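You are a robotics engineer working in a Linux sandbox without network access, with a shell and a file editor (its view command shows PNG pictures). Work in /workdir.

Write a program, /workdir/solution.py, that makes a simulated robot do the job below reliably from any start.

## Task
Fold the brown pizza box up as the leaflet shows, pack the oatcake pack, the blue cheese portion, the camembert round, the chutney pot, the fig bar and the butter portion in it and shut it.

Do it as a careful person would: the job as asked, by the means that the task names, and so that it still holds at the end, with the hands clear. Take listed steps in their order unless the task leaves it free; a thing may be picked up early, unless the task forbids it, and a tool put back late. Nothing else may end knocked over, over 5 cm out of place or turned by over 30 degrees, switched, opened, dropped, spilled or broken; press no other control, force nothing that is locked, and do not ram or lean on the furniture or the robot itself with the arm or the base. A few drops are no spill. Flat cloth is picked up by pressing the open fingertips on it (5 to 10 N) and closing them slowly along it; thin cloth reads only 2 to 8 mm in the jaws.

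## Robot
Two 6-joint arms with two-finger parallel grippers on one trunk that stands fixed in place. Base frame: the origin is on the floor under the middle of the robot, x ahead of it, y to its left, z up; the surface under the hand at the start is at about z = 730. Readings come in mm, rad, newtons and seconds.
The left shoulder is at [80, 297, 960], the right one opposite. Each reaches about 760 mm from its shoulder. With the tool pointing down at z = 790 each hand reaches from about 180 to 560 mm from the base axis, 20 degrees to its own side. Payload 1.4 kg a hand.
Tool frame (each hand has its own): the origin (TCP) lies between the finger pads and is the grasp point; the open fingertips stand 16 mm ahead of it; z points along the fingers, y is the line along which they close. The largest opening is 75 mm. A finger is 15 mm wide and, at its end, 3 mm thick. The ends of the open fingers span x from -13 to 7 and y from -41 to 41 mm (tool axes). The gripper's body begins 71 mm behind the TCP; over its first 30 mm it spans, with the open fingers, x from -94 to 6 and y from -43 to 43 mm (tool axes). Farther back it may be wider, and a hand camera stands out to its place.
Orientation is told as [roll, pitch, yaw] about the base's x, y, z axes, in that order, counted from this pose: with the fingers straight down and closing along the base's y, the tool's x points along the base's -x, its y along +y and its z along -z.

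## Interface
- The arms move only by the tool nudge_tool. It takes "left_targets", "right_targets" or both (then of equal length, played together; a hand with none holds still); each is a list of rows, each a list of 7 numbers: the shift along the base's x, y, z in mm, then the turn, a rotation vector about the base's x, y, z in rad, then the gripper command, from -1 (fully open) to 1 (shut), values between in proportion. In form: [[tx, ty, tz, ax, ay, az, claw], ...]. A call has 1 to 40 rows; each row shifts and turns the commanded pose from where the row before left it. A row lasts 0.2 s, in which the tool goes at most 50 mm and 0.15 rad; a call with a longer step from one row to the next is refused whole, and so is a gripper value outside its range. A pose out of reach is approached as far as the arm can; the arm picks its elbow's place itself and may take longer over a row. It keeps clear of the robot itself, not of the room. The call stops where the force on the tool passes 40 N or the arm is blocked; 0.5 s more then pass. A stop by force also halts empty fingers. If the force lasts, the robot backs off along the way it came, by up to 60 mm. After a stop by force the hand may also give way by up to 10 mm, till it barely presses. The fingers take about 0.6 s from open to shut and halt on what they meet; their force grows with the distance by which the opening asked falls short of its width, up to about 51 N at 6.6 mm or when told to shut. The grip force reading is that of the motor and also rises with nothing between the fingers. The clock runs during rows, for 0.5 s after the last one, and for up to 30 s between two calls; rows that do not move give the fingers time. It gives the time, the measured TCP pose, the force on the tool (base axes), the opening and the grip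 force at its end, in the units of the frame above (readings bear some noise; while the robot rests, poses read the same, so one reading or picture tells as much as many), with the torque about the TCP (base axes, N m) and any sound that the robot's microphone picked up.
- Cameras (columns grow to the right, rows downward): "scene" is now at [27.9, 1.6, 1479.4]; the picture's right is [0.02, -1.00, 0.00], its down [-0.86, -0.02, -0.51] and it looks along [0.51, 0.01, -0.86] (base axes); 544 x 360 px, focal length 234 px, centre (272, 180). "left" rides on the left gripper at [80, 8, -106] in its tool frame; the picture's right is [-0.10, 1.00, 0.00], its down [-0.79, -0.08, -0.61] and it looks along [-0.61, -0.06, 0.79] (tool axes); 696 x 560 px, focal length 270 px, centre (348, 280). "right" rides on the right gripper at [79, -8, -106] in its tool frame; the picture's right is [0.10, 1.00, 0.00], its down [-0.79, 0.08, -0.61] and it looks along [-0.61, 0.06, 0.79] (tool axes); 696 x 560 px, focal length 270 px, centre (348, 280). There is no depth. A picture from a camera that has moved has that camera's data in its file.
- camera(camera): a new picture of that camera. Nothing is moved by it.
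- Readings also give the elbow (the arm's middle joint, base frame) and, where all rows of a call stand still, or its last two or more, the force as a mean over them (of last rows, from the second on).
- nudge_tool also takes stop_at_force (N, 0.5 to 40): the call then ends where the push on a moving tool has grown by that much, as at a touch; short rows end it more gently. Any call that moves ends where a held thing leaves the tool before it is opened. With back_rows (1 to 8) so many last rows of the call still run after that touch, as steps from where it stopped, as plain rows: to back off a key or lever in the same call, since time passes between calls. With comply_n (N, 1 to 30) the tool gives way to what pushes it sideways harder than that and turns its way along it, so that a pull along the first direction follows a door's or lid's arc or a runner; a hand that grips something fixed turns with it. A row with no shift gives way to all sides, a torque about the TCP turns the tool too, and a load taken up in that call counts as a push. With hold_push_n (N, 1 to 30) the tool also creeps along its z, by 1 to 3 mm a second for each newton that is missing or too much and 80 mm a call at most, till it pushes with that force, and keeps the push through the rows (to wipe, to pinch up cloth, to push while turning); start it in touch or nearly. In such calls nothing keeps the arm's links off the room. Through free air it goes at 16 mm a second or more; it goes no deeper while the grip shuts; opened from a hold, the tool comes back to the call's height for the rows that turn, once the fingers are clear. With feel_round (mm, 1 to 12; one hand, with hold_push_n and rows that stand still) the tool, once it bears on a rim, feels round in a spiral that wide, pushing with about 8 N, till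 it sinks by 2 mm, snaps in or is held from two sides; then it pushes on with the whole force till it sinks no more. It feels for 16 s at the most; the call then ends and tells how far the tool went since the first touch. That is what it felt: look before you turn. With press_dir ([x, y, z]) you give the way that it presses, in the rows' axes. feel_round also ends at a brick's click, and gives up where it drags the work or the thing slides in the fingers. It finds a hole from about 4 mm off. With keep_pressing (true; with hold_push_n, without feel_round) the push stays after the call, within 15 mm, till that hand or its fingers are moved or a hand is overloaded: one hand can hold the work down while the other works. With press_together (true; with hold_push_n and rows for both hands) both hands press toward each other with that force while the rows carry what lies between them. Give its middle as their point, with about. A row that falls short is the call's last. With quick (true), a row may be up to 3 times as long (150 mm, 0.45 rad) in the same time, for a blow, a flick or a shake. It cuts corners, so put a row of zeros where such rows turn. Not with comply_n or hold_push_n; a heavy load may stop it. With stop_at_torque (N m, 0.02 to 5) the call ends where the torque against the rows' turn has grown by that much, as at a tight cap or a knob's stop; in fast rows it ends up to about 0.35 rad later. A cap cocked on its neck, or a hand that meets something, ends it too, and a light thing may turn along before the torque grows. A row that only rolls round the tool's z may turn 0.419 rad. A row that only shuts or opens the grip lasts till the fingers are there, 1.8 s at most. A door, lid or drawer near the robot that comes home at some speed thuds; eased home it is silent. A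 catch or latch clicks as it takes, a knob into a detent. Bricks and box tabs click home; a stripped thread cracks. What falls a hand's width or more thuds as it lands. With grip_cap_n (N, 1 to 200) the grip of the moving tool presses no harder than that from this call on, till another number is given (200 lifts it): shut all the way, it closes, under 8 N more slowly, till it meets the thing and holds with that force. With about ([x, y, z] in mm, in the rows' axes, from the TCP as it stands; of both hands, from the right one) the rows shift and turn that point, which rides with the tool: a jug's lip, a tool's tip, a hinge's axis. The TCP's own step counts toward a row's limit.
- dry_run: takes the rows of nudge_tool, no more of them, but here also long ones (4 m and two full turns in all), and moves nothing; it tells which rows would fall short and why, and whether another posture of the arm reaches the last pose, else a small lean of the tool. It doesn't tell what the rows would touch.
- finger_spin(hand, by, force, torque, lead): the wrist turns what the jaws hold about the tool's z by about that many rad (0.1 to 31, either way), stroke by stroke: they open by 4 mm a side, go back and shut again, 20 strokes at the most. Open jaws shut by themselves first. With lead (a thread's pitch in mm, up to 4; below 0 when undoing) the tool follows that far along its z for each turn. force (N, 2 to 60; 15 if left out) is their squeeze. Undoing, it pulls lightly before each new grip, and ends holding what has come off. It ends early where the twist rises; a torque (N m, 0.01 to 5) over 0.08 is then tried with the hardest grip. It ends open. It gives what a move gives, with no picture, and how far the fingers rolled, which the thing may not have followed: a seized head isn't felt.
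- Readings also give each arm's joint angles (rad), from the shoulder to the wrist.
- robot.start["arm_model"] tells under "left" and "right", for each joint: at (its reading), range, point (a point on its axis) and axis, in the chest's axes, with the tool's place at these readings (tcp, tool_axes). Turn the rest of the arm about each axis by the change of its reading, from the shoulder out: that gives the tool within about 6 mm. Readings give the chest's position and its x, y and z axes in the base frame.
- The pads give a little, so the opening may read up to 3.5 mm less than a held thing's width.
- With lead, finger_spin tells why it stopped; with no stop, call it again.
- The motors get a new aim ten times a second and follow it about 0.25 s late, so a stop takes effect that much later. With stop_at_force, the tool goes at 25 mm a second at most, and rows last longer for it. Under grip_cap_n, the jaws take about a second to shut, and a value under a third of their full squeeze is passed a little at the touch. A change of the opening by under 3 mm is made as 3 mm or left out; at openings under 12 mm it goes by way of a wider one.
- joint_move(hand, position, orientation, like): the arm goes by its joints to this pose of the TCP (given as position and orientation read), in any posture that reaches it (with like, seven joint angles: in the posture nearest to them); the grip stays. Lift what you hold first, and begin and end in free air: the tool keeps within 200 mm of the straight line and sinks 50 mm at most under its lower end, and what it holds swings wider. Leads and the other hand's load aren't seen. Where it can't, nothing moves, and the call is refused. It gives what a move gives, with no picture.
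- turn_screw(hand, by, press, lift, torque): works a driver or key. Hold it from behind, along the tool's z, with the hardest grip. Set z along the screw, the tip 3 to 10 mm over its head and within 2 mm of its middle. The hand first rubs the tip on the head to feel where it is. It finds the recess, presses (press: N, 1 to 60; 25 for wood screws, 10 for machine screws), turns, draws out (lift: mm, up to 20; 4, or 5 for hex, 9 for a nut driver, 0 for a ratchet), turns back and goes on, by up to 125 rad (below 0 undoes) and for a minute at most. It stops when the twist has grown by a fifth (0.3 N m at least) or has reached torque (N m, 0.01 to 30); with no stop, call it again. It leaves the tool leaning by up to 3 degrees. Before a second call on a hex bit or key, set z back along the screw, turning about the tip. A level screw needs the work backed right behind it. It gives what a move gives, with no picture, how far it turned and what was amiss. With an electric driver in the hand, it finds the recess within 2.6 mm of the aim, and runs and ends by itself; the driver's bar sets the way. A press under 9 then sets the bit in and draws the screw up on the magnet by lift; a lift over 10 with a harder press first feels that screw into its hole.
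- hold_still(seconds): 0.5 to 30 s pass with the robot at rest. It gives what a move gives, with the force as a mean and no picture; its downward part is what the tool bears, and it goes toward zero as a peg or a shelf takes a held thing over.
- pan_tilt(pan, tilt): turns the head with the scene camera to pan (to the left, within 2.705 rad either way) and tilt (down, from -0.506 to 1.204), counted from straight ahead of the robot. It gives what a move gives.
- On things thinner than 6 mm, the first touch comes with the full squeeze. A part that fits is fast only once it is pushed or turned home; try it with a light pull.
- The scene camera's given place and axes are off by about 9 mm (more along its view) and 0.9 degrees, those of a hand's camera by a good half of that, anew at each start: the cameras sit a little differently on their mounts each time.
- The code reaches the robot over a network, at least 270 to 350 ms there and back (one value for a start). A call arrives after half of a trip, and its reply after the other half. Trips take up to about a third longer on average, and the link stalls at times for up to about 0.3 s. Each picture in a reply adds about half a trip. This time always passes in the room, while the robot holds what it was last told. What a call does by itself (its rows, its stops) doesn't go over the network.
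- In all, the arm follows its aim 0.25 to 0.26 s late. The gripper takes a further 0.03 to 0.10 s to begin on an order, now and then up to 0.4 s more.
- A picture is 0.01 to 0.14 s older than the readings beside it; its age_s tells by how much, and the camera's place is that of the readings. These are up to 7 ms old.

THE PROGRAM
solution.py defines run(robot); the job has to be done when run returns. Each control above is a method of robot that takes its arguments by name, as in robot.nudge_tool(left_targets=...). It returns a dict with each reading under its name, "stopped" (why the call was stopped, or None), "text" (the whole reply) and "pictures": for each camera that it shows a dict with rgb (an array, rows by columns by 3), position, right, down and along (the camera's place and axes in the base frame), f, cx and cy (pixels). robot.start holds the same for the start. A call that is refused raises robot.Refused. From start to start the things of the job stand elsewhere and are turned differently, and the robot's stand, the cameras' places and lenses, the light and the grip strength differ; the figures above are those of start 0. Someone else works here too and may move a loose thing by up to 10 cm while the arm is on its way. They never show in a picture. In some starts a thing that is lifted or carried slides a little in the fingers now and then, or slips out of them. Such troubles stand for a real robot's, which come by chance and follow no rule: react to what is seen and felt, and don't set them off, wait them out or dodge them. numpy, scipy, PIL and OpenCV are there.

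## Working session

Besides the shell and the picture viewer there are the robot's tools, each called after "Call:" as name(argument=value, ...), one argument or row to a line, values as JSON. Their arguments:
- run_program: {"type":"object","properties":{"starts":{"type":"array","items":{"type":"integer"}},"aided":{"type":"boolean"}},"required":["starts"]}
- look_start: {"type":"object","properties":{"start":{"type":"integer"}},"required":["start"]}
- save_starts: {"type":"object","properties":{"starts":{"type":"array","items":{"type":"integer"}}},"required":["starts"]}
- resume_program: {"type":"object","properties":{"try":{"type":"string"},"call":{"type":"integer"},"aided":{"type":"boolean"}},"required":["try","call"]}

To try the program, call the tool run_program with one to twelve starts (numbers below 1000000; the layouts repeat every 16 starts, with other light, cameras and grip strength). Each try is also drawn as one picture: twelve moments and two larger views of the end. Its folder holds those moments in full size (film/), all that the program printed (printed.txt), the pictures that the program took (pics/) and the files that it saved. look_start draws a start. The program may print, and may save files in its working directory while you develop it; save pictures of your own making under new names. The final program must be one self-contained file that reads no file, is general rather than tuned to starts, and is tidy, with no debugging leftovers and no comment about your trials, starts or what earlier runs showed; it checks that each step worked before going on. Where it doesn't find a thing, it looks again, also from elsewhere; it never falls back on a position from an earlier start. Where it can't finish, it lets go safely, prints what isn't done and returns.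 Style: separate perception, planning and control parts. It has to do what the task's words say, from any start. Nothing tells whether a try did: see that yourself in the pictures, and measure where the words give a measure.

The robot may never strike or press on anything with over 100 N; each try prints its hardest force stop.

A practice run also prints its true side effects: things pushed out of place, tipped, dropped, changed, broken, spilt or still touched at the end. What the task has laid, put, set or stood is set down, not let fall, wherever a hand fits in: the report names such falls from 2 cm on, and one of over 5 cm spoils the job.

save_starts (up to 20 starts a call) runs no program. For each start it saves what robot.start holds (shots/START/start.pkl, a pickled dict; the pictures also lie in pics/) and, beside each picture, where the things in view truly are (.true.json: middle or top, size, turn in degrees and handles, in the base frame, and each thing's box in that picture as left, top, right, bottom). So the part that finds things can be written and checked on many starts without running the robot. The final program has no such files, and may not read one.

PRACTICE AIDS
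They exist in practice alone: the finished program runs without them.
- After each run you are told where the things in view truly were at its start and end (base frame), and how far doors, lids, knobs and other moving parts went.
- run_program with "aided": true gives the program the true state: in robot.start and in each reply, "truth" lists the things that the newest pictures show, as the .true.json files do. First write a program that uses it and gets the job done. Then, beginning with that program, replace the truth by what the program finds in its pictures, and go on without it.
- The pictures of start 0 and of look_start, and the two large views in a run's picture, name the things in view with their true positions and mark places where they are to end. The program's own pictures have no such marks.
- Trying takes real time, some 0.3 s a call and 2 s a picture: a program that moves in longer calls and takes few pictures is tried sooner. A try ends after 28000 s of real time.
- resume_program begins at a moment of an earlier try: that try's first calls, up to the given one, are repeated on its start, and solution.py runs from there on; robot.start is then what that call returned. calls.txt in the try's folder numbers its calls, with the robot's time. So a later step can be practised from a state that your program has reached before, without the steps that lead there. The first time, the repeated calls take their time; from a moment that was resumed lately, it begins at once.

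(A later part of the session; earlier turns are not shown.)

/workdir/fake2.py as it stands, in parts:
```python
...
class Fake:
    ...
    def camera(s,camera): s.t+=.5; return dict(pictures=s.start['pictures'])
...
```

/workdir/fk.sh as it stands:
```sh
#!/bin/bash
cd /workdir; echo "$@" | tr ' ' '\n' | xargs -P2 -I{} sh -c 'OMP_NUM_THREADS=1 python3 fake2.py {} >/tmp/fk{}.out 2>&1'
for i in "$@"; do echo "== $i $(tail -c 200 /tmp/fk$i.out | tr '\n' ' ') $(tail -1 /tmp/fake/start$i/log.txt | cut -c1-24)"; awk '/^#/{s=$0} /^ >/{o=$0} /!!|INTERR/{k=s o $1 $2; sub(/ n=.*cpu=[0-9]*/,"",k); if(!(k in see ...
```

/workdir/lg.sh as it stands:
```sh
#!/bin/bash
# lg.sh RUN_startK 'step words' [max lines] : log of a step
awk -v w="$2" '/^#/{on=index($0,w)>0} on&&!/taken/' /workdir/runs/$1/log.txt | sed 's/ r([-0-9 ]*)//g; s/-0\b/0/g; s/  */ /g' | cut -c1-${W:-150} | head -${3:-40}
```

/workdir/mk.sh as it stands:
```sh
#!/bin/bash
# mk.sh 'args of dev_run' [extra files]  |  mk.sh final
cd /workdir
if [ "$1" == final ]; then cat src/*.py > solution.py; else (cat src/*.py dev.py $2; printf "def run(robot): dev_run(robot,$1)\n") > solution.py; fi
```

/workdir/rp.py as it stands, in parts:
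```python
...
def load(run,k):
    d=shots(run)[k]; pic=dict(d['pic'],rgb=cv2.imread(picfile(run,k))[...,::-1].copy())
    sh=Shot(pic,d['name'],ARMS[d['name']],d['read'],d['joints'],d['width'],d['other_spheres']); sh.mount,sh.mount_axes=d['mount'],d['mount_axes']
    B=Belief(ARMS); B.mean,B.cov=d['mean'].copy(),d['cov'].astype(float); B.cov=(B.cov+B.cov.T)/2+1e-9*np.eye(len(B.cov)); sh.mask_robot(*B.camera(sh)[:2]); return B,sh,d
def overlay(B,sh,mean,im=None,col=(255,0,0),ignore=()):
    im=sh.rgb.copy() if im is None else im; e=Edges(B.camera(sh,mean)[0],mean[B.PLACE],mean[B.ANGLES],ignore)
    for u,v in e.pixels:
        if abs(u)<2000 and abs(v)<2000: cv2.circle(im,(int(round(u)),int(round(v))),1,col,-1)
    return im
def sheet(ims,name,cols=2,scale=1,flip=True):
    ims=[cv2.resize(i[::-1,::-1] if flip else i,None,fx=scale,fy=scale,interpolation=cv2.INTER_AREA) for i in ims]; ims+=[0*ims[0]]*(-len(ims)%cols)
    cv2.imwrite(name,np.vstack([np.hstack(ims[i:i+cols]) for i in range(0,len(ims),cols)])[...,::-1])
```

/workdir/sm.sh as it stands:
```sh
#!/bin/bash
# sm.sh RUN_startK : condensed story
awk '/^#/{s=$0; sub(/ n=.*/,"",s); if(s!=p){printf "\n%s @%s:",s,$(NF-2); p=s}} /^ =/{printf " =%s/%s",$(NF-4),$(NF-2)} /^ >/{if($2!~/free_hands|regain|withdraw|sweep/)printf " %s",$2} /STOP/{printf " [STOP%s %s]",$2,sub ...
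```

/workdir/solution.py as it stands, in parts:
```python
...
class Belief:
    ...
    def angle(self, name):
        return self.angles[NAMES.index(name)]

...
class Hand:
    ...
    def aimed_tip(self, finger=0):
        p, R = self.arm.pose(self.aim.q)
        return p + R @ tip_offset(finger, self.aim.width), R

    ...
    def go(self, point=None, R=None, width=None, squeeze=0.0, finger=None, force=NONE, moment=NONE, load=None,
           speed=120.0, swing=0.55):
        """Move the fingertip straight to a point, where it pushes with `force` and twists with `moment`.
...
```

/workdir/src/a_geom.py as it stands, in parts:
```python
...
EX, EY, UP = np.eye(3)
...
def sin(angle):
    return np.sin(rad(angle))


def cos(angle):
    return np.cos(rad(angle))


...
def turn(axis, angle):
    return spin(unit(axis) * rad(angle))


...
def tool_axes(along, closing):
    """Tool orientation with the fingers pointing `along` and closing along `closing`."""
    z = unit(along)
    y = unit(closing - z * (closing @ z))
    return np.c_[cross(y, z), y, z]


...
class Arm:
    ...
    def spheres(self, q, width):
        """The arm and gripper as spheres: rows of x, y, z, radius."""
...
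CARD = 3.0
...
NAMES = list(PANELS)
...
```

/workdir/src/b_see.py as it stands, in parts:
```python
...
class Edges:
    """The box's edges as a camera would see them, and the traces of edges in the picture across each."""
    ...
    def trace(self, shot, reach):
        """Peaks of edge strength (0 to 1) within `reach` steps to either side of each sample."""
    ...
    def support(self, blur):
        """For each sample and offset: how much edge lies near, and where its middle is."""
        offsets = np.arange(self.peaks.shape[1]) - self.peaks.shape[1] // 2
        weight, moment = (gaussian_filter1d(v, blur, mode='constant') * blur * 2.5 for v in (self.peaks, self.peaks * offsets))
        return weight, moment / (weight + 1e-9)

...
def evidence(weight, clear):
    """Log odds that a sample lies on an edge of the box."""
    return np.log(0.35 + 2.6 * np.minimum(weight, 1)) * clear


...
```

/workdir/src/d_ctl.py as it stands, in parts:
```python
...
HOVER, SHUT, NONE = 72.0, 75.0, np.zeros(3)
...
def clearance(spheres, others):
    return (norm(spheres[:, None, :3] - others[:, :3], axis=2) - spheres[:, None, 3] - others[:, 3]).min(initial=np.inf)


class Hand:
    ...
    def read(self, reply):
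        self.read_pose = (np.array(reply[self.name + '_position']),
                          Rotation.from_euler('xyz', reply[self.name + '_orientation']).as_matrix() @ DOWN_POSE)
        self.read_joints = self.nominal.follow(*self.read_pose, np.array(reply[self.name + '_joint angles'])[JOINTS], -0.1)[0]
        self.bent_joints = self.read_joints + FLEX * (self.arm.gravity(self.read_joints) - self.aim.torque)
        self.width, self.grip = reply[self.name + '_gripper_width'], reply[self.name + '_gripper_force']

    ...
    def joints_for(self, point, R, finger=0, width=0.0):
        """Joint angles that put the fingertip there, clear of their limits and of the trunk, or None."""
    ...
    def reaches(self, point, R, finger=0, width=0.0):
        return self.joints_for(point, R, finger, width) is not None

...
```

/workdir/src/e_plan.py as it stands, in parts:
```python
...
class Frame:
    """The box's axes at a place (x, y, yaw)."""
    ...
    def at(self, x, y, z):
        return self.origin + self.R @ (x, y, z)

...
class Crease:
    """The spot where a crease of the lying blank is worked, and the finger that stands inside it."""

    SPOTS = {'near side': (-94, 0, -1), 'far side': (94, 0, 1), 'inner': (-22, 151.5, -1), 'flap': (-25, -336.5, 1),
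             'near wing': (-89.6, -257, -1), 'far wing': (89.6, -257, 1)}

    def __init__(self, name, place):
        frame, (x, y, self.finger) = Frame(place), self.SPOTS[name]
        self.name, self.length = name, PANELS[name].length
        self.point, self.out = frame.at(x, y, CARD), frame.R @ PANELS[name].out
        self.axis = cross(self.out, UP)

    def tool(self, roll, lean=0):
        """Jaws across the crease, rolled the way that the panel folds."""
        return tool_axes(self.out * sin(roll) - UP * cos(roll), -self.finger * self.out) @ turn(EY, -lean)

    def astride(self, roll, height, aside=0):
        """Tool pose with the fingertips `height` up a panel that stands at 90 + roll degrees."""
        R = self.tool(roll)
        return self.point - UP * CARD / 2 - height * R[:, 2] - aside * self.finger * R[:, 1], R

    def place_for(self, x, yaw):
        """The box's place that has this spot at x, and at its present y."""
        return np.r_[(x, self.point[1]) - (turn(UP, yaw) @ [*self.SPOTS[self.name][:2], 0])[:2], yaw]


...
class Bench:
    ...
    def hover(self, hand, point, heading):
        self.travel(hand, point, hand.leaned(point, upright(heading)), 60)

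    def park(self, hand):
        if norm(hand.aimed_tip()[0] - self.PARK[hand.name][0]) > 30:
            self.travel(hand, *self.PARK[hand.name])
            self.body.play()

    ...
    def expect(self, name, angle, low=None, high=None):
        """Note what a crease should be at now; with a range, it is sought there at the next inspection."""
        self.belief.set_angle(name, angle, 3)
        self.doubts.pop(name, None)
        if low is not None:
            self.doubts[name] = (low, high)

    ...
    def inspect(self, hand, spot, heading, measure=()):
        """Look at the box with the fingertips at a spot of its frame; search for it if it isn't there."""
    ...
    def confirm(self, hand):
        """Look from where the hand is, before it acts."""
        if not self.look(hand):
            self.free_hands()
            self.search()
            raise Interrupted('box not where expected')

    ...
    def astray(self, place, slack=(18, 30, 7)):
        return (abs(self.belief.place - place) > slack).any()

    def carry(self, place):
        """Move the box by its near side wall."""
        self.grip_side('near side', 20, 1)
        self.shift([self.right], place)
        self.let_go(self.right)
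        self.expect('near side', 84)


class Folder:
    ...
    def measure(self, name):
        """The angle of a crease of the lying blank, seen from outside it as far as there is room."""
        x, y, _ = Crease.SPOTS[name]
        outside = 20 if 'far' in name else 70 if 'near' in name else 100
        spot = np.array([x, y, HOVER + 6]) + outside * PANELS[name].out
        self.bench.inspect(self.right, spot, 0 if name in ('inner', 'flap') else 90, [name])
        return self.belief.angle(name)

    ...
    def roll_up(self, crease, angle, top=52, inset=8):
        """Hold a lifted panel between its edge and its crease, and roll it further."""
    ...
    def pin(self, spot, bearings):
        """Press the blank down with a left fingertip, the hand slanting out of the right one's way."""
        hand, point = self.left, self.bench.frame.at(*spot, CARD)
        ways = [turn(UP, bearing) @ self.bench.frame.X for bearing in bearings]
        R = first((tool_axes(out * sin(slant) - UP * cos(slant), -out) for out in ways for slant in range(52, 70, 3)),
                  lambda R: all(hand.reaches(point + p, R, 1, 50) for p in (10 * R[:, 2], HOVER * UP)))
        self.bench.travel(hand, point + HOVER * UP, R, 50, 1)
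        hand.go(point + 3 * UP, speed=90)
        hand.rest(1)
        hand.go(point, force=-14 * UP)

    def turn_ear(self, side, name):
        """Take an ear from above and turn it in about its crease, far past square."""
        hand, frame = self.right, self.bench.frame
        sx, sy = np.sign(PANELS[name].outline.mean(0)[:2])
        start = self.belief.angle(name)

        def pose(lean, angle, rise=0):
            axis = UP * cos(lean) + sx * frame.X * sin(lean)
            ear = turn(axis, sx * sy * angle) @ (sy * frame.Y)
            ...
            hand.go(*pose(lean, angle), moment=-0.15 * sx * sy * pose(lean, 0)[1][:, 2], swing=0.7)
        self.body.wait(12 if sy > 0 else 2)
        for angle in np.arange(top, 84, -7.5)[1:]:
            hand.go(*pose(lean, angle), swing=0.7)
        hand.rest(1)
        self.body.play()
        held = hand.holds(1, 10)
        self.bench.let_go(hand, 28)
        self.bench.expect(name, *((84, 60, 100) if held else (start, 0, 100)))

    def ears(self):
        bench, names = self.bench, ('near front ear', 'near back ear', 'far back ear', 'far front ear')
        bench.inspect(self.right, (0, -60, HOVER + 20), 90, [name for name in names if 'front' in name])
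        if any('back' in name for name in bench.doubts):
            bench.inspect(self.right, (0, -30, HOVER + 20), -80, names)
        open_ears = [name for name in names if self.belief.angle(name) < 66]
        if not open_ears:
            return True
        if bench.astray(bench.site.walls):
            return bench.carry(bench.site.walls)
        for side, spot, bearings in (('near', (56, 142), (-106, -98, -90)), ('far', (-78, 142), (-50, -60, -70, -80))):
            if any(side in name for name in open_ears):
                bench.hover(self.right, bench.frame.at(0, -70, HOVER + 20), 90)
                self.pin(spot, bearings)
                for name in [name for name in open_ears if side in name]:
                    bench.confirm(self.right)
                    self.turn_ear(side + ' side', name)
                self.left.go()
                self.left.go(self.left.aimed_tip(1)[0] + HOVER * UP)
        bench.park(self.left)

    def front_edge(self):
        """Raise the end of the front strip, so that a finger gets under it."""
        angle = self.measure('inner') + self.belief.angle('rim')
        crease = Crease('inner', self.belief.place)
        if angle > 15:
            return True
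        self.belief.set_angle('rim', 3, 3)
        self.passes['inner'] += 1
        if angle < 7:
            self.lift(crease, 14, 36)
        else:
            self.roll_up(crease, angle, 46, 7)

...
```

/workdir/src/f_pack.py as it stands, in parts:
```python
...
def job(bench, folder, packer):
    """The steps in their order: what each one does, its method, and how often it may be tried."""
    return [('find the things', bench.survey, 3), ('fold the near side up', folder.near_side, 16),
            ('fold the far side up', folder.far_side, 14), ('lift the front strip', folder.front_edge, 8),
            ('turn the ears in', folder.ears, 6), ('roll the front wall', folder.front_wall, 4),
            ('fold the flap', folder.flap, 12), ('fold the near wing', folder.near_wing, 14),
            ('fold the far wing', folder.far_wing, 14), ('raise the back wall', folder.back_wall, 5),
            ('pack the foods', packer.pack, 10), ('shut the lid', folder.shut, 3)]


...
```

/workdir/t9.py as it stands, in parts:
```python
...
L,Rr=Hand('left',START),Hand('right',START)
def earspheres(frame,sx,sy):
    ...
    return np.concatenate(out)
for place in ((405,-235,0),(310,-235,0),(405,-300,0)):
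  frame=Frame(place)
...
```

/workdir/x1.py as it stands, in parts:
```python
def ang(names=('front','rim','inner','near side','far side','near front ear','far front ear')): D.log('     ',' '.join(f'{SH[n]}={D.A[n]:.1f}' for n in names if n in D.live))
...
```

Call:
resume_program(
  try="052_start11",
  call=110,
  aided=true,
)

```text
start 11: the program ran to its end; ended at 387 s after 14 calls; force stops 0; side effects: none; picture: runs/056_start11/film.png
truly, at the start (base frame, mm): brown pizza box middle [405.0, -173.0, 731.0], turned 145.0 degrees; oatcake pack middle [357.0, 205.0, 743.0], turned -93.0 degrees; brown pizza box inside top [404.0, -175.0, 733.0], turned 145.0 degrees; blue cheese portion middle [353.0, 129.0, 742.0], turned -93.0 degrees; camembert round middle [442.0, 201.0, 743.0], turned -93.0 degrees; chutney pot middle [438.0, 125.0, 743.0], turned -93.0 degrees; fig bar middle [527.0, 196.0, 742.0], turned -93.0 degrees; butter portion middle [523.0, 120.0, 742.0], turned -93.0 degrees; brown pizza box right side middle [308.0, -106.0, 731.0], turned to 0.0 degrees (shut 90.0, open 0.0); brown pizza box right front ear middle [379.0, -3.0, 731.0], turned to 0.0 degrees (shut 90.0, open 0.0); steel tray middle [440.0, 163.0, 736.0], turned -93.0 degrees; brown pizza box front wall middle [476.0, -72.0, 731.0], turned to -0.0 degrees (shut 90.0, open 0.0); brown pizza box right back ear middle [238.0, -207.0, 731.0], turned to 0.0 degrees (shut 90.0, open 0.0); brown pizza box wall top middle [492.0, -49.0, 731.0], turned to -0.0 degrees (shut 90.0, open 0.0); brown pizza box inner wall middle [507.0, -26.0, 731.0], turned to -0.0 degrees (shut 90.0, open 0.0); brown pizza box back wall middle [335.0, -275.0, 731.0],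 turned to -0.0 degrees (shut 90.0, open 0.0)
truly, at the end (base frame, mm): brown pizza box middle [405.0, -224.0, 732.0], turned -178.0 degrees; oatcake pack middle [357.0, 205.0, 743.0], turned -93.0 degrees; brown pizza box inside top [405.0, -226.0, 733.0], turned -178.0 degrees; blue cheese portion middle [353.0, 129.0, 742.0], turned -93.0 degrees; camembert round middle [442.0, 201.0, 743.0], turned -93.0 degrees; chutney pot middle [438.0, 125.0, 743.0], turned -93.0 degrees; fig bar middle [527.0, 196.0, 742.0], turned -93.0 degrees; butter portion middle [523.0, 120.0, 742.0], turned -93.0 degrees; brown pizza box right lid wing middle [305.0, -473.0, 732.0], turned to 0.0 degrees (shut 90.0, open 0.0); brown pizza box lid flap middle [418.0, -580.0, 732.0], turned to 0.0 degrees (shut 90.0, open 0.0); brown pizza box lid middle [414.0, -466.0, 731.0], turned to 0.0 degrees (shut 90.0, open 0.0); brown pizza box right back ear middle [336.0, -327.0, 761.0], turned to 80.7 degrees (shut 90.0, open 0.0); steel tray middle [440.0, 163.0, 736.0], turned -93.0 degrees; brown pizza box back wall middle [409.0, -348.0, 731.0], turned to 0.0 degrees (shut 90.0, open 0.0); brown pizza box left lid wing middle [523.0, -465.0, 732.0], turned to 0.1 degrees (shut 90.0, open 0.0); brown pizza box left back ear middle [477.0, -323.0, 758.0], turned to 78.3 degrees (shut 90.0, open 0.0)
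truly, parts that move: brown pizza box right side turns from 90 (shut) to 0 (open) degrees: 0 at the start, 0 to 81.4 on the way, 77.8 at the end; brown pizza box right front ear turns from 90 (shut) to 0 (open) degrees: 0 at the start, 0 to 151 on the way, 90.1 at the end; brown pizza box front wall turns from 90 (shut) to 0 (open) degrees: -0 at the start, -1 to 5.7 on the way, -0.2 at the end; brown pizza box right back ear turns from 90 (shut) to 0 (open) degrees: 0 at the start, 0 to 80.8 on the way, 80.7 at the end; brown pizza box wall top turns from 90 (shut) to 0 (open) degrees: -0 at the start, -0 to 4.9 on the way, 4.5 at the end; brown pizza box inner wall turns from 90 (shut) to 0 (open) degrees: -0 at the start, -0 to 17 on the way, 13.6 at the end; brown pizza box back wall turns from 90 (shut) to 0 (open) degrees: -0 at the start, -0 to -0 on the way, 0 at the end; brown pizza box left front ear turns from 90 (shut) to 0 (open) degrees: 64.6 at the start, 63.4 to 70.3 on the way, 63.9 at the end
Not done: roll the front wall; fold the flap; fold the near wing; fold the far wing; raise the back wall; pack the foods; shut the lid
```

```bash
cd /workdir; ./lg.sh 056_start11 "roll" 120
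```

```text
# roll the front wall n=110 t=325 cpu=0
 > pin (56 142) (-106 -98 -90)
 111 331s L(53 137 6) e(-3 -5 3) f(1 0 -16) w49 g0 R(0 -71 89) e(0 -1 -3) f(0 0 -1) w60 g0 | rim=5 inner=17 NS=78 NFE=81 NBE=81 FS=86 FFE=64 FBE=78 [4
 112 look0 r ok 0.78/61 (408 -239 1) err(-6 -1 0) | [414 -238 1]
 > turn_ear near side near front ear
 113 340s R(-55 101 23) e(-1 -1 -3) f(0 0 -1) w2 g22 | [414 -238 1]
 114 342s R(-75 59 23) e(0 0 -2) f(0 0 1) w2 g22 | front=6 NS=81 NFE=150 FFE=70 [413 -238 1 t6]
 115 355s R(-76 59 22) e(-1 0 -3) f(0 0 2) w2 g22 | [413 -237 1 t6]
 116 358s R(-55 94 24) e(-1 -2 -3) f(0 0 2) w2 g22 | front=0 NS=78 NFE=90 FFE=64 [414 -238 1]
 117 361s R(-51 95 73) e(3 -1 -3) f(0 0 4) w28 g0 | [414 -238 1]
 front=0.1 rim=4.9 inner=17.0 NS=77.8 FS=85.9 NFE=90.2 FFE=63.4
 > pin (-78 142) (-50 -60 -70 -80)
 STOP 118 stopped in row 32 (left hand): the arm was blocked (hand on something outside); the commanded pose is now the measured one
 118 369s L(-76 131 14) e(2 -11 11) f(0 2 -14) w50 g0 R(-2 -70 90) e(-2 0 -2) f(0 0 0) w60 g0 | [416 -242 1]
 INTERRUPTED shoot stopped in row 32 (left hand): the arm was blocked (hand on ['shoot:948', 'play:893']
 > free_hands
 > withdraw left
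 119 372s L(-88 147 68) e(-2 3 -9) f(-1 3 2) w75 g0 | inner=14 [405 -224 2]
 > regain left
 120 374s | [405 -224 2]
 > withdraw right
 121 377s R(-3 -71 128) e(-1 0 -2) f(0 0 2) w75 g0 | [405 -224 2]
 > regain right
 122 378s | [405 -224 2]
 123 382s L(-100 612 198) e(-3 1 -2) f(0 0 2) w75 g0 | [405 -224 2]
 124 387s R(-148 -318 200) e(-4 1 0) f(0 0 2) w75 g0 | [405 -224 2]
```

View /workdir/runs/056_start11/film.png

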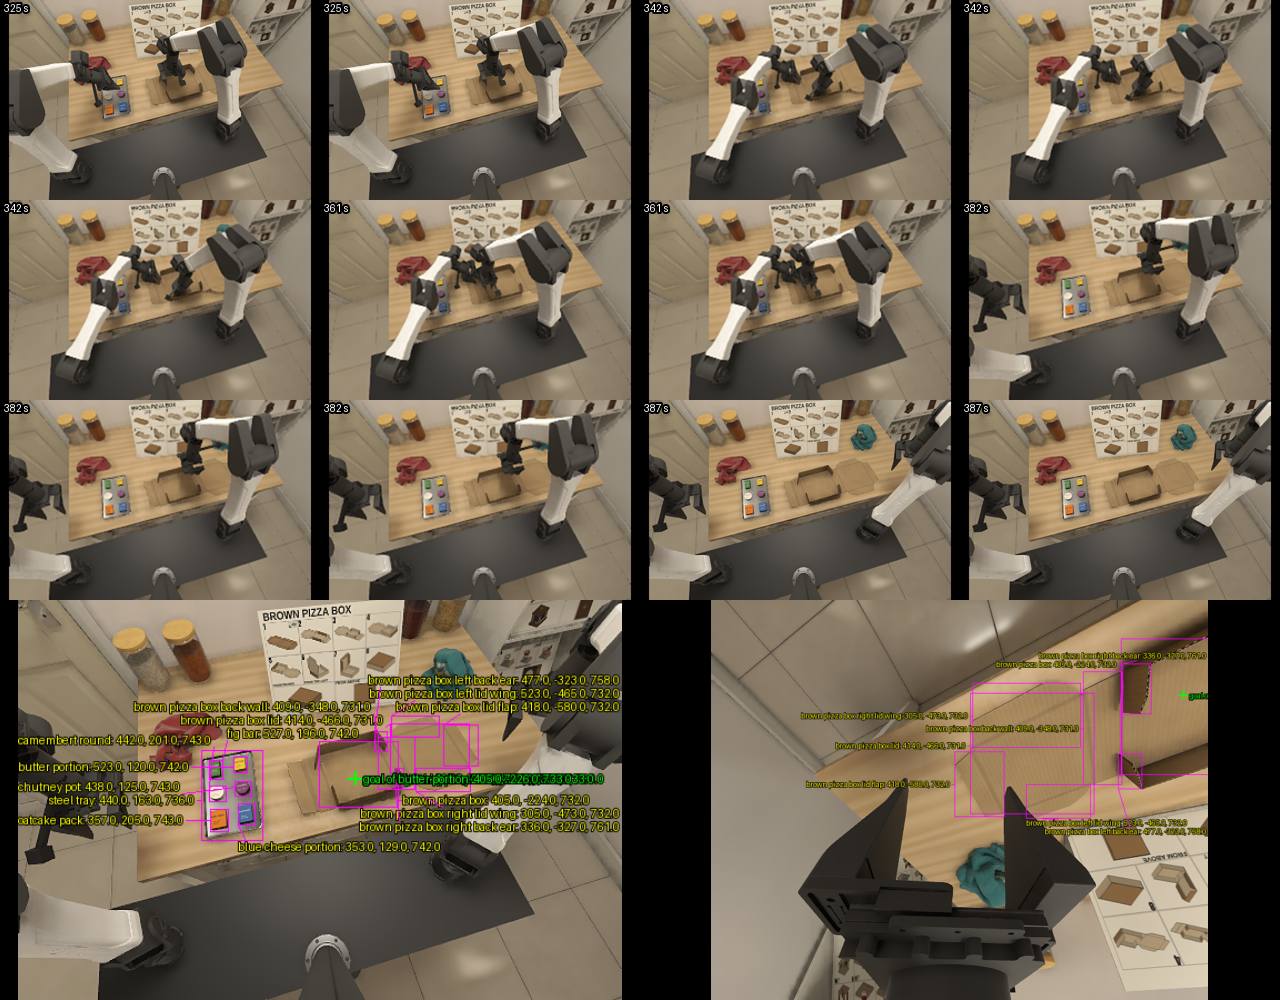

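```bash
cd /workdir; python3 - <<'E'
s=open('t9.py').read()
s=s[:s.index('for place in')]+'''
for place in ((395,-235,0),(405,-300,0)):
  frame=Frame(place)
  for sx,x,y,bs in ((-1,56,146,(-114,-106,-98,-90)),(1,-82,146,(-50,-58,-66,-74))):
    S=earspheres(frame,sx,1)
    for b in bs:
      res=[]
      for slant in (40,43,46,49,52):
            out=turn(UP,b)@frame.X; R=tool_axes(out*sin(slant)-UP*cos(slant),-out); p=frame.at(x,y,CARD)
            q=L.joints_for(p,R,1,50)
            if q is None or not all(L.reaches(p+d,R,1,50) for d in (10*R[:,2],HOVER*UP)): res.append('-'); continue
            s=L.arm.spheres(q,50); xx,_,z,r=s[12:].T
            res.append((slant,round(clearance(s,S)),round((np.hypot(np.maximum(xx-135,0),np.maximum(abs(z-845)-45,0))-r).min())))
      print(place,sx,b,res)
'''
open('t9.py','w').write(s)
E
python3 t9.py
```

```text
(395, -235, 0) -1 -114 ['-', '-', '-', '-', '-']
(395, -235, 0) -1 -106 ['-', (43, 9, 224), (46, 16, 225), (49, 22, 227), (52, 29, 228)]
(395, -235, 0) -1 -98 [(40, -11, 210), (43, -5, 211), (46, 1, 212), (49, 6, 213), (52, 12, 213)]
(395, -235, 0) -1 -90 [(40, -24, 200), (43, -20, 200), (46, -15, 200), (49, -9, 200), (52, -3, 200)]
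(395, -235, 0) 1 -50 [(40, 12, 40), (43, 17, 37), (46, 23, 33), (49, 28, 29), (52, 32, 26)]
(395, -235, 0) 1 -58 [(40, 5, 40), (43, 10, 37), (46, 14, 34), (49, 19, 31), (52, 24, 28)]
(395, -235, 0) 1 -66 [(40, -1, 43), (43, 4, 40), (46, 7, 38), (49, 11, 35), (52, 15, 33)]
(395, -235, 0) 1 -74 [(40, -6, 47), (43, -2, 45), (46, 2, 44), (49, 4, 42), (52, 8, 41)]
(405, -300, 0) -1 -114 ['-', '-', '-', '-', '-']
(405, -300, 0) -1 -106 ['-', '-', '-', '-', '-']
(405, -300, 0) -1 -98 ['-', '-', '-', '-', '-']
(405, -300, 0) -1 -90 ['-', (43, -20, 210), (46, -15, 210), (49, -9, 210), (52, -3, 210)]
(405, -300, 0) 1 -50 [(40, 12, 50), (43, 17, 47), (46, 23, 43), (49, 28, 39), (52, 32, 36)]
(405, -300, 0) 1 -58 [(40, 5, 50), (43, 10, 47), (46, 14, 44), (49, 19, 41), (52, 24, 38)]
(405, -300, 0) 1 -66 [(40, -1, 53), (43, 4, 50), (46, 7, 48), (49, 11, 45), (52, 15, 43)]
(405, -300, 0) 1 -74 [(40, -6, 57), (43, -2, 55), (46, 2, 54), (49, 4, 52), (52, 8, 51)]
```

```bash
cd /workdir; ./lg.sh 052_start11 "lift the front" 40; for s in 3 15 6 12; do echo; ./lg.sh 052_start$s "lift the front" 40 | grep -E "FFE|>|^ =" | cut -c1-110; done
```

```text
# lift the front strip n=91 t=282 cpu=9
 92 286s R(-28 60 78) e(-3 -1 0) f(0 0 1) w75 g0 | [412 -221 0]
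 93 look21 r ok 0.75/81 (406 -223 0) err(-6 -2 0) | [412 -221 0]
 = inner 0 (true 0) over 0
 > lift inner 14 36
 94 290s R(-26 139 24) e(-1 2 1) f(0 -1 -2) w75 g0 | [412 -221 0]
 95 291s R(-25 138 22) e(0 1 -1) f(0 -1 -2) w75 g0 | [412 -221 0]
 96 294s R(-24 141 0) e(1 4 -3) f(0 -3 -20) w75 g0 | [412 -221 0]
 97 296s R(-22 142 1) e(3 5 -2) f(0 -6 -18) w64 g4 | [412 -220 0]
 98 300s R(-22 144 2) e(3 7 -1) f(0 -6 -13) w52 g5 | rim=23 inner=19 [413 -223 0]
 99 303s R(-19 146 75) e(6 9 0) f(-1 -1 0) w75 g0 | rim=5 inner=4 [413 -236 1]
# lift the front strip n=99 t=303 cpu=10
 100 305s R(-25 58 73) e(0 -3 -5) f(0 0 2) w75 g0 | [413 -236 1]
 101 look22 r ok 0.74/78 (407 -236 1) err(-6 0 0) FFE+4 | [413 -236 1]
 = inner 5 (true 4) over 0
 > roll_up inner 9 46 7
 102 309s R(-26 147 22) e(-1 2 -1) f(0 -1 -2) w75 g0 | [413 -236 1]
 103 310s R(-25 145 22) e(0 0 -1) f(0 -1 -1) w75 g0 | [413 -236 1]
 104 313s R(-25 147 0) e(0 2 -3) f(0 -1 -19) w74 g0 | [413 -236 1]
 105 314s R(-24 147 0) e(1 0 -3) f(0 -2 -17) w56 g0 | [413 -235 1]
 106 317s R(-24 148 1) e(1 0 -2) f(0 0 -14) w51 g9 | rim=17 inner=14 [413 -235 1]
 107 320s R(-24 152 3) e(1 4 0) f(0 -1 -12) w43 g13 | inner=44 FFE=73 [413 -236 1]
 108 323s R(-19 155 77) e(6 8 2) f(-1 -1 0) w68 g0 | rim=4 inner=17 FFE=65 [414 -238 1]
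# lift the front strip n=108 t=323 cpu=10
 109 325s R(-24 58 74) e(1 -4 -4) f(0 0 1) w75 g0 | [414 -238 1]
 110 look23 r ok 0.70/66 (408 -239 1) err(-6 -1 0) FFE+19 | [414 -238 1]
 = inner 15 (true 17) over 0

 = inner 0 (true 0) over 0
 > lift inner 14 36
 = inner 6 (true 8) over 0
 > roll_up inner 9 46 7
 122 365s R(-27 152 2) e(-2 4 -1) f(0 -1 -12) w45 g14 | inner=50 FFE=73 [413 -237 2]
 123 368s R(-21 155 76) e(4 8 1) f(-1 -1 2) w68 g0 | rim=3 inner=21 FFE=68 [413 -238 2]
 125 look24 r ok 0.68/55 (404 -238 2) err(-9 0 0) FFE+9 | [413 -238 2]
 = inner 15 (true 21) over 0

 = inner 0 (true 0) over 0
 > lift inner 14 36
 = inner 6 (true 7) over 0
 > roll_up inner 9 46 7
 130 368s R(-22 154 3) e(3 6 0) f(0 -2 -11) w43 g10 | inner=48 FFE=73 [412 -238 1]
 131 371s R(-18 155 78) e(7 8 3) f(-1 -1 0) w68 g0 | rim=2 inner=21 FFE=71 [411 -241 1]
 133 look29 r ok 0.76/87 (406 -241 1) err(-5 0 0) FFE+12 | [411 -241 1]
 = inner 22 (true 21) over 0

 = inner 0 (true 0) over 0
 > lift inner 14 36
 = inner 4 (true 4) over 0
 > roll_up inner 7 46 7
 104 328s R(-25 156 15) e(0 8 12) f(1 -1 -10) w32 g8 | rim=16 inner=46 FS=90 FFE=89 [421 -260 4]
 105 332s R(-22 151 78) e(3 3 3) f(0 -1 -1) w68 g0 | rim=3 inner=17 FFE=81 [432 -264 7]
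 = inner 14 (true 17) over 0

 = inner 0 (true 0) over 0
 > lift inner 14 36
 = inner 7 (true 6) over 0
 > roll_up inner 11 46 7
 142 425s R(-23 156 13) e(2 8 10) f(0 -1 -10) w32 g13 | inner=51 FS=90 FFE=91 [422 -230 3]
 143 428s R(-21 153 76) e(4 6 1) f(-1 -1 2) w68 g0 | rim=3 inner=21 FS=88 FFE=81 [431 -234 5]
 = inner 40 (true 21) over 0
```

```bash
cd /workdir; python3 - <<'E'
p='src/e_plan.py'; s=open(p).read()
a=s.index("    def ears(self):"); b=s.index("    def front_edge")
s=s[:a]+'''    def ears(self, side, spot, bearings):
        """Turn both ears of a side in, with the blank pinned at a spot."""
        bench, names = self.bench, (side + ' front ear', side + ' back ear')
        bench.inspect(self.right, (0, -60, HOVER + 20), 90, names[:1])
        if names[1] in bench.doubts:
            bench.inspect(self.right, (0, -30, HOVER + 20), -80, names)
        open_ears = [name for name in names if self.belief.angle(name) < 66]
        if not open_ears:
            return True
        if bench.astray(bench.site.walls):
            return bench.carry(bench.site.walls)
        bench.hover(self.right, bench.frame.at(0, -70, HOVER + 20), 90)
        self.pin(spot, bearings)
        for name in open_ears:
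            bench.confirm(self.right)
            self.turn_ear(name)
        self.left.go()
        self.left.go(self.left.aimed_tip(1)[0] + HOVER * UP)
        bench.park(self.left)

    def near_ears(self):
        return self.ears('near', (70, 185), (-100, -90))

    def far_ears(self):
        return self.ears('far', (-80, 146), (-56, -64, -72, -80))

'''+s[b:]
s=s.replace("def turn_ear(self, side, name)","def turn_ear(self, name)").replace("for slant in range(52, 70, 3))","for slant in range(46, 70, 3))")
s=s.replace("hand.go(point, force=-14 * UP)\n","hand.go(point, force=-12 * UP)\n")
s=s.replace("'inner': (-22, 151.5, -1)","'inner': (-16, 151.5, -1)").replace("self.roll_up(crease, angle, 46, 7)","self.roll_up(crease, angle, 52, 7)")
s=s.replace("""        bench.expect(name, *((84, 60, 100)""","""        bench.expect(name, *((86, 60, 100)""").replace("self.bench.expect(name, *((84, 60, 100)","self.bench.expect(name, *((86, 60, 100)")
s=s.replace("""        self.bench.inspect(self.right, spot, 0 if name""","""        spot[0] = max(spot[0], 300 - self.belief.place[0])
        self.bench.inspect(self.right, spot, 0 if name""") if 0 else s
open(p,'w').write(s)
p='src/f_pack.py'; s=open(p).read()
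s=s.replace("""('lift the front strip', folder.front_edge, 8),
            ('turn the ears in', folder.ears, 6), ""","""('turn the near ears in', folder.near_ears, 6),
            ('lift the front strip', folder.front_edge, 8), ('turn the far ears in', folder.far_ears, 6),
            """)
open(p,'w').write(s)
s=open('x1.py').read()
a=s.index("    for side, spot"); b=s.index("    bench.park(self.left)")
s=s[:a]+'''    bench.hover(self.right, bench.frame.at(0, -70, HOVER + 20), 90)
    self.pin((-80, 146), (-56, -64, -72, -80)); bench.confirm(self.right); self.turn_ear('far front ear'); ang()
    self.left.go(); self.left.go(self.left.aimed_tip(1)[0] + HOVER * UP)
'''+s[b:]
open('x1.py','w').write(s)
E
./mk.sh ""; ./fk.sh 3 10; grep -B6 -m1 INTERR /tmp/fake/start10/log.txt | cut -c1-150; ./mk.sh "" x1.py; echo "def run(robot): dev_run2(robot)" >> solution.py
```

```text
== 3 The box is folded, packed and shut.  # END n=304 t=834 base=0
# turn the far ears in  > turn_ear far front ear   !! ARMGAP 100 11
== 10 Not done: fold the near wing; fold the far wing; raise the back wall; pack the foods; shut the lid  # END n=171 t=503 base=0
# turn the far ears in  > pin (-80 146) (-56 -64 -72 -80)   !! PLATE 100 left 10
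# turn the far ears in  > turn_ear far front ear   !! ARMGAP 103 11
# turn the far ears in  > turn_ear far back ear   !! PLATE 113 left 10
# fold the near wing  > bend_over flap 28 52  (412 -200 0)   INTERRUPTED measure out of reach ['measure:1263', 'inspect:1115', 'hover:1082', 'leaned:775']
# fold the near wing  > withdraw right   INTERRUPTED measure out of reach ['measure:1263', 'inspect:1115', 'hover:1082', 'leaned:775']
# fold the near wing  > free_hands   INTERRUPTED measure out of reach ['measure:1263', 'inspect:1115', 'hover:1082', 'leaned:775']
  165 486s R(-25 -320 15) e(-0 0 -0) r(0 0 0) f(0 -0 -2) w3 g0 
  166 492s R(-25 -338 76) e(-0 0 -0) r(0 0 -0) f(0 0 2) w40 g0 
# fold the flap n=166 t=492 cpu=4
  167 494s R(-25 -436 78) e(-0 0 -0) r(0 0 -0) f(-0 -0 -0) w60 g0 
 = flap 85 (true 0) over 52
# fold the near wing n=168 t=494 cpu=4
  INTERRUPTED measure out of reach ['measure:1263', 'inspect:1115', 'hover:1082', 'leaned:775']
```

Call:
resume_program(
  try="052_start11",
  call=110,
  aided=true,
)

```text
start 11: the program ran to its end; ended at 786 s after 134 calls; force stops 0; side effects: none; picture: runs/057_start11/film.png
truly, at the start (base frame, mm): brown pizza box middle [405.0, -173.0, 731.0], turned 145.0 degrees; oatcake pack middle [357.0, 205.0, 743.0], turned -93.0 degrees; brown pizza box inside top [404.0, -175.0, 733.0], turned 145.0 degrees; blue cheese portion middle [353.0, 129.0, 742.0], turned -93.0 degrees; camembert round middle [442.0, 201.0, 743.0], turned -93.0 degrees; chutney pot middle [438.0, 125.0, 743.0], turned -93.0 degrees; fig bar middle [527.0, 196.0, 742.0], turned -93.0 degrees; butter portion middle [523.0, 120.0, 742.0], turned -93.0 degrees; brown pizza box right side middle [308.0, -106.0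, 731.0], turned to 0.0 degrees (shut 90.0, open 0.0); brown pizza box right front ear middle [379.0, -3.0, 731.0], turned to 0.0 degrees (shut 90.0, open 0.0); steel tray middle [440.0, 163.0, 736.0], turned -93.0 degrees; brown pizza box front wall middle [476.0, -72.0, 731.0], turned to -0.0 degrees (shut 90.0, open 0.0); brown pizza box right back ear middle [238.0, -207.0, 731.0], turned to 0.0 degrees (shut 90.0, open 0.0); brown pizza box wall top middle [492.0, -49.0, 731.0], turned to -0.0 degrees (shut 90.0, open 0.0); brown pizza box inner wall middle [507.0, -26.0, 731.0], turned to -0.0 degrees (shut 90.0, open 0.0); brown pizza box back wall middle [335.0, -275.0, 731.0], turned to -0.0 degrees (shut 90.0, open 0.0)
truly, at the end (base frame, mm): brown pizza box middle [416.0, -88.0, 732.0], turned -180.0 degrees; oatcake pack middle [357.0, 205.0, 743.0], turned -93.0 degrees; brown pizza box inside top [416.0, -90.0, 733.0], turned -180.0 degrees; blue cheese portion middle [353.0, 129.0, 742.0], turned -93.0 degrees; camembert round middle [442.0, 201.0, 743.0], turned -93.0 degrees; chutney pot middle [438.0, 125.0, 743.0], turned -93.0 degrees; fig bar middle [527.0, 196.0, 742.0], turned -93.0 degrees; butter portion middle [523.0, 120.0, 742.0], turned -93.0 degrees; brown pizza box lid flap middle [416.0, -426.0, 752.0], turned to 85.4 degrees (shut 90.0, open 0.0); brown pizza box right lid wing middle [307.0, -334.0, 732.0], turned to 0.3 degrees (shut 90.0, open 0.0); steel tray middle [440.0, 163.0, 736.0], turned -93.0 degrees; brown pizza box lid middle [416.0, -330.0, 731.0], turned to 0.1 degrees (shut 90.0, open 0.0); brown pizza box left lid wing middle [524.0, -333.0, 732.0], turned to 0.2 degrees (shut 90.0, open 0.0); brown pizza box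 right front ear middle [351.0, 8.0, 756.0], turned to 89.6 degrees (shut 90.0, open 0.0); brown pizza box wall top middle [416.0, 8.0, 781.0], turned to 83.9 degrees (shut 90.0, open 0.0); brown pizza box front wall middle [416.0, 11.0, 756.0], turned to 89.4 degrees (shut 90.0, open 0.0)
truly, parts that move: brown pizza box right side turns from 90 (shut) to 0 (open) degrees: 0 at the start, 0 to 90.2 on the way, 89.8 at the end; brown pizza box right front ear turns from 90 (shut) to 0 (open) degrees: 0 at the start, 0 to 90 on the way, 89.6 at the end; brown pizza box front wall turns from 90 (shut) to 0 (open) degrees: -0 at the start, -1 to 90.5 on the way, 89.4 at the end; brown pizza box right back ear turns from 90 (shut) to 0 (open) degrees: 0 at the start, 0 to 80.8 on the way, 80 at the end; brown pizza box wall top turns from 90 (shut) to 0 (open) degrees: -0 at the start, -0 to 94.8 on the way, 83.9 at the end; brown pizza box inner wall turns from 90 (shut) to 0 (open) degrees: -0 at the start, -0 to 110.1 on the way, 95.2 at the end; brown pizza box back wall turns from 90 (shut) to 0 (open) degrees: -0 at the start, -0.1 to 0.3 on the way, -0.1 at the end; brown pizza box left front ear turns from 90 (shut) to 0 (open) degrees: 64.6 at the start, 64.6 to 149.7 on the way, 89.6 at the end
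Not done: fold the flap; fold the near wing; fold the far wing; raise the back wall; pack the foods; shut the lid
```

```bash
cd /workdir; ./lg.sh 057_start11 "roll" 120 | sed -n '1,12p;32,120p';  ./sm.sh 057_start11; ./lg.sh 057_start11 "flap" 60
```

```text
# roll the front wall n=110 t=325 cpu=0
 > pin (-80 146) (-56 -64 -72 -80)
 EXTRA 111 left hand out of reach, approached as far as the arm can row 18 (row 18: the arm would meet the robot's body; short by 7.0 mm and 0.017 rad
 111 330s L(-82 140 8) e(-2 -6 5) f(1 1 -13) w50 g0 R(0 -71 90) e(0 -1 -2) f(0 0 0) w60 g0 | rim=4 inner=17 NS=78 NFE=81 NBE=81 FS=86 FFE=65 FBE=78 [4
 112 look0 r ok 0.78/51 (408 -240 1) err(-7 1 0) | [415 -241 1]
 > turn_ear far front ear
 113 340s R(55 112 21) e(-1 0 -3) f(0 0 0) w2 g22 | [415 -241 1]
 114 343s R(73 57 22) e(0 -2 -2) f(0 0 0) w2 g21 | front=3 FS=88 FFE=148 [418 -239 2 t4]
 115 356s R(75 56 22) e(2 -3 -2) f(0 1 0) w2 g20 | [418 -239 2 t4]
 116 359s R(52 93 21) e(0 -2 -2) f(0 0 0) w2 g22 | front=0 FFE=90 [418 -239 2]
 117 361s R(53 95 72) e(1 -1 -4) f(0 0 3) w28 g0 | [418 -240 2]
 front=0.4 rim=4.1 inner=17.0 NS=77.6 FS=86.2 NFE=80.8 FFE=89.4
 132 396s L(-6 193 4) e(-1 6 -2) f(0 -3 -2) w0 g38 | rim=7 [408 -163 0]
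 front=0.0 rim=6.6 inner=18.4 NS=89.5 NFE=81.2 FFE=89.2
 133 398s L(-6 172 45) e(-1 -2 -5) f(0 -2 0) w0 g37 | front=16 rim=15 inner=30 [408 -163 0]
 front=16.3 rim=15.3 inner=29.7 NS=89.9 NFE=81.4 FFE=89.2
 134 400s L(-6 143 72) e(-1 4 -8) f(-1 -2 1) w0 g38 | front=44 inner=32 NFE=86 [408 -163 0]
 front=43.7 rim=16.9 inner=32.4 NS=89.3 NFE=85.9 FFE=89.2
 135 401s R(-95 -45 24) e(2 0 1) f(0 0 0) w2 g51 | [408 -164 0]
 136 404s L(-7 145 71) e(-2 6 -9) f(-1 -1 3) w0 g37 R(-97 -49 24) e(0 -3 1) f(0 1 -20) w2 g51 | inner=28 [402 -131 -1]
 137 look5 r ok 0.93/38 (399 -132 -1) err(-3 -1 0) NFE-6 | [402 -131 -1]
 138 406s L(-8 105 83) e(-3 2 -3) f(0 -2 -2) w0 g38 | front=74 NFE=89 [402 -131 -1]
 front=74.1 rim=14.7 inner=28.7 NS=90.2 NFE=88.8 FFE=89.2
 139 408s L(-5 87 83) e(0 -3 2) f(0 0 -2) w28 g0 | front=86 inner=30 [402 -131 -1]
 front=85.6 rim=15.0 inner=30.2 NS=90.2 NFE=89.4 FFE=89.3
 140 409s L(-7 75 78) e(-2 -2 2) f(0 -1 -5) w56 g0 | front=90 rim=18 inner=35 [402 -131 -1]
 front=90.5 rim=17.9 inner=35.3 NS=90.2 NFE=90.0 FFE=90.0
 141 411s L(-7 69 69) e(-2 -2 2) f(0 0 -6) w56 g0 | rim=26 inner=46 [402 -131 -1]
 front=90.5 rim=26.0 inner=46.1 NS=90.2 NFE=90.0 FFE=90.0
 142 412s L(-7 65 55) e(-2 1 -3) f(0 0 -6) w56 g1 | rim=44 inner=52 [402 -131 -1]
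 front=90.5 rim=43.6 inner=52.5 NS=90.2 NFE=90.0 FFE=90.0
 143 413s L(-7 66 45) e(-2 0 -3) f(0 1 -6) w56 g1 | rim=62 [402 -131 -1]
 front=90.3 rim=61.7 inner=52.5 NS=90.2 NFE=89.8 FFE=89.8
 144 414s L(-7 72 32) e(-2 5 -5) f(0 1 -7) w54 g1 | rim=86 [402 -131 -1]
 front=89.4 rim=86.1 inner=51.7 NS=90.2 NFE=89.6 FFE=89.6
 145 416s L(-6 75 31) e(-1 3 -1) f(0 2 -6) w44 g2 | front=88 rim=89 [402 -131 -1]
 front=87.7 rim=89.1 inner=52.3 NS=90.2 NFE=89.5 FFE=89.5
 146 417s L(-6 80 27) e(-1 2 1) f(0 3 -6) w34 g2 | rim=95 inner=56 [402 -131 -1]
 front=88.4 rim=94.8 inner=56.0 NS=90.2 NFE=89.5 FFE=89.5
 > seat_tabs 6
 147 420s L(-6 96 21) e(-1 0 10) f(1 -2 -4) w8 g51 | front=90 rim=70 inner=110 [402 -131 -1]
 EXTRA 148 heard click, click
 148 423s L(-4 95 5) e(1 -1 -1) f(0 -1 -16) w9 g9 | rim=85 inner=96 [402 -131 -1]
 149 427s L(-2 95 74) e(3 -1 -2) f(-1 1 3) w36 g0 | [402 -131 -1]
 150 431s L(-106 502 201) e(-3 1 1) f(1 0 1) w36 g0 | [402 -131 -1]
 151 435s R(-91 -44 76) e(4 0 0) f(-1 0 2) w40 g0 | [414 -89 0]

# roll the front wall @n=110: pin [111 left hand out of reach, approached as far as the arm can] turn_ear grip_side grip_side seat_tabs [148 heard click, click]
# fold the flap @n=151: =0/0 lift =12/13 roll_up =32/34 bend_over =61/85 bend_over =61/85 bend_over =61/85 bend_over =61/85 bend_over =60/85 bend_over =61/85 bend_over =61/85 bend_over =61/85 bend_over =61/85 bend_over
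# END @FFE=90:
# fold the flap n=151 t=435 cpu=2
 152 439s R(-26 -439 79) e(-1 -2 1) f(0 0 0) w60 g0 | [414 -89 0]
 153 look6 r ok 0.92/65 (409 -85 0) err(-5 4 0) | [414 -89 0]
 = flap 0 (true 0) over 0
 > lift flap
 154 443s R(-24 -317 23) e(1 1 0) f(0 0 -1) w69 g0 | [414 -89 0]
 155 446s R(-24 -319 2) e(1 -1 -1) f(0 2 -19) w69 g0 | [414 -89 0]
 156 447s R(-25 -323 1) e(0 -4 -2) f(0 9 -20) w60 g15 | [413 -92 0]
 157 451s R(-23 -319 3) e(2 -1 0) f(0 2 -15) w54 g8 | flap=37 [414 -85 0]
 158 454s R(-23 -322 73) e(2 -4 -2) f(0 0 4) w75 g0 | flap=13 [415 -80 0]
# fold the flap n=158 t=454 cpu=2
 159 456s R(-27 -435 79) e(-2 2 1) f(0 0 1) w60 g0 | [415 -80 0]
 160 look7 r ok 0.91/68 (409 -77 0) err(-6 3 0) | [415 -80 0]
 = flap 12 (true 13) over 0
 > roll_up flap 12
 161 459s R(-24 -326 24) e(1 3 1) f(0 0 -1) w66 g0 | [415 -80 0]
 162 460s R(-25 -328 23) e(0 1 0) f(0 0 -1) w66 g0 | [415 -80 0]
 163 463s R(-24 -330 2) e(1 -2 -1) f(0 1 -19) w66 g0 | [415 -80 0]
 164 465s R(-23 -331 2) e(2 0 -1) f(0 3 -18) w52 g13 | [414 -83 0]
 165 468s R(-22 -339 3) e(3 -8 0) f(0 1 -13) w38 g12 | flap=35 [414 -78 0]
 166 472s R(-24 -340 9) e(1 -9 6) f(0 2 -12) w30 g10 | flap=70 [414 -78 0]
 167 476s R(-22 -338 74) e(3 -7 -1) f(0 1 1) w68 g0 | flap=34 [415 -76 0]
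# fold the flap n=167 t=476 cpu=2
 168 477s R(-27 -440 79) e(-2 -3 1) f(0 0 0) w60 g0 | [415 -76 0]
 169 look8 r ok 0.94/68 (409 -72 0) err(-6 4 0) | [415 -76 0]
 = flap 32 (true 34) over 0
 > bend_over flap 32 52 (412 -90 0)
 170 481s R(-23 -356 48) e(2 2 -1) f(0 0 -1) w55 g0 | [415 -76 0]
 171 482s R(-24 -357 48) e(1 1 -2) f(0 0 -1) w55 g0 | [415 -76 0]
 172 486s R(-21 -351 20) e(4 -10 -2) f(0 0 -7) w2 g51 | flap=77 [416 -83 0]
 173 489s R(-23 -323 13) e(2 -3 -2) f(-1 1 -2) w2 g51 | flap=143 [411 -73 1]
 174 500s R(-23 -323 13) e(2 -3 -2) f(-1 1 -2) w2 g51 | [411 -73 1]
 175 506s R(-23 -339 74) e(2 -2 -2) f(0 0 2) w40 g0 | flap=85 [417 -90 0]
# fold the flap n=175 t=506 cpu=3
 176 508s R(-29 -439 81) e(-4 -3 3) f(0 0 1) w60 g0 | [417 -90 0]
 177 look9 r ok 0.91/69 (411 -88 0) err(-6 2 0) | [417 -90 0]
 = flap 61 (true 85) over 53
 > bend_over flap 61 52 (412 -90 0)
 178 512s R(-26 -344 54) e(-1 1 -1) f(0 0 -1) w47 g0 | [417 -90 0]
 179 516s R(-24 -345 11) e(1 -4 -6) f(0 0 -8) w2 g52 | flap=76 [416 -94 0]
 180 519s R(-27 -327 7) e(-2 -3 -4) f(0 1 -2) w2 g51 | flap=143 [411 -86 1]
 181 530s R(-27 -327 7) e(-2 -3 -4) f(0 1 -2) w2 g51 | [411 -86 1]
 182 536s R(-22 -339 74) e(3 -2 -2) f(0 0 3) w40 g0 | flap=85 [416 -91 0]
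# fold the flap n=182 t=536 cpu=3
 183 538s R(-27 -439 79) e(-2 -3 1) f(0 0 0) w60 g0 | [416 -91 0]
 184 look10 r ok 0.92/70 (411 -89 0) err(-5 2 0) | [416 -91 0]
 = flap 61 (true 85) over 53
 > bend_over flap 61 52 (412 -90 0)
 185 542s R(-26 -344 54) e(-1 1 -1) f(0 0 -1) w47 g0 | [416 -91 0]
 186 546s R(-26 -344 12) e(-1 -3 -4) f(0 0 -7) w2 g51 | flap=76 [415 -93 0]
 187 549s R(-26 -327 8) e(-1 -2 -3) f(0 1 -2) w2 g51 | flap=143 [413 -88 0]
 188 560s R(-26 -327 8) e(-1 -2 -3) f(0 0 -2) w2 g51 | [413 -88 0]
 189 566s R(-21 -339 74) e(4 -2 -2) f(0 0 2) w40 g0 | flap=85 [418 -91 0]
# fold the flap n=189 t=566 cpu=3
 190 568s R(-26 -439 78) e(-1 -2 0) f(0 0 0) w60 g0 | [418 -91 0]
 191 look11 r ok 0.91/71 (412 -89 0) err(-6 2 0) | [418 -91 0]
 = flap 61 (true 85) over 53
 > bend_over flap 61 52 (412 -90 0)
 192 571s R(-25 -344 53) e(0 2 -2) f(0 0 0) w47 g0 | [418 -91 0]
 193 575s R(-24 -344 11) e(1 -4 -6) f(0 -1 -7) w2 g51 | flap=76 [417 -94 0]
```

```bash
cd /workdir
cat > t9.py <<'E'
from rp import *
run='057_start11'
ims=[]
for k in (9,):
    B,sh,d=load(run,k)
    m=d['after'].copy(); im=overlay(B,sh,m); im[sh.clear<.5]//=2; m[B.ANGLES.start+NAMES.index('flap')]=85
    ims+= [im, overlay(B,sh,m)]
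    cam=B.camera(sh,m)[0]
    for a in np.arange(55,101,2.5):
        t=m[B.ANGLES].copy(); t[NAMES.index('flap')]=a; e=Edges(cam,m[B.PLACE],t,only='flap').trace(sh,8); print(a,len(e.points),int(e.clear[:,8].sum()),evidence(e.support(3.)[0][:,8],e.clear[:,8]).sum().round(1),end=' | ')
sheet(ims,'v/a.png',2,1)
E
python3 t9.py
```

```text
55.0 34 21 11.2 | 57.5 34 21 15.5 | 60.0 34 21 20.5 | 62.5 34 21 12.8 | 65.0 34 21 11.8 | 67.5 34 21 4.1 | 70.0 34 21 0.7 | 72.5 34 21 -0.8 | 75.0 34 21 -1.6 | 77.5 34 22 -2.1 | 80.0 34 22 -2.1 | 82.5 34 22 0.4 | 85.0 34 22 10.5 | 87.5 34 22 15.9 | 90.0 34 22 10.8 | 92.5 34 22 3.0 | 95.0 34 22 2.2 | 97.5 34 23 -0.3 | 100.0 34 23 -1.0 | 
```

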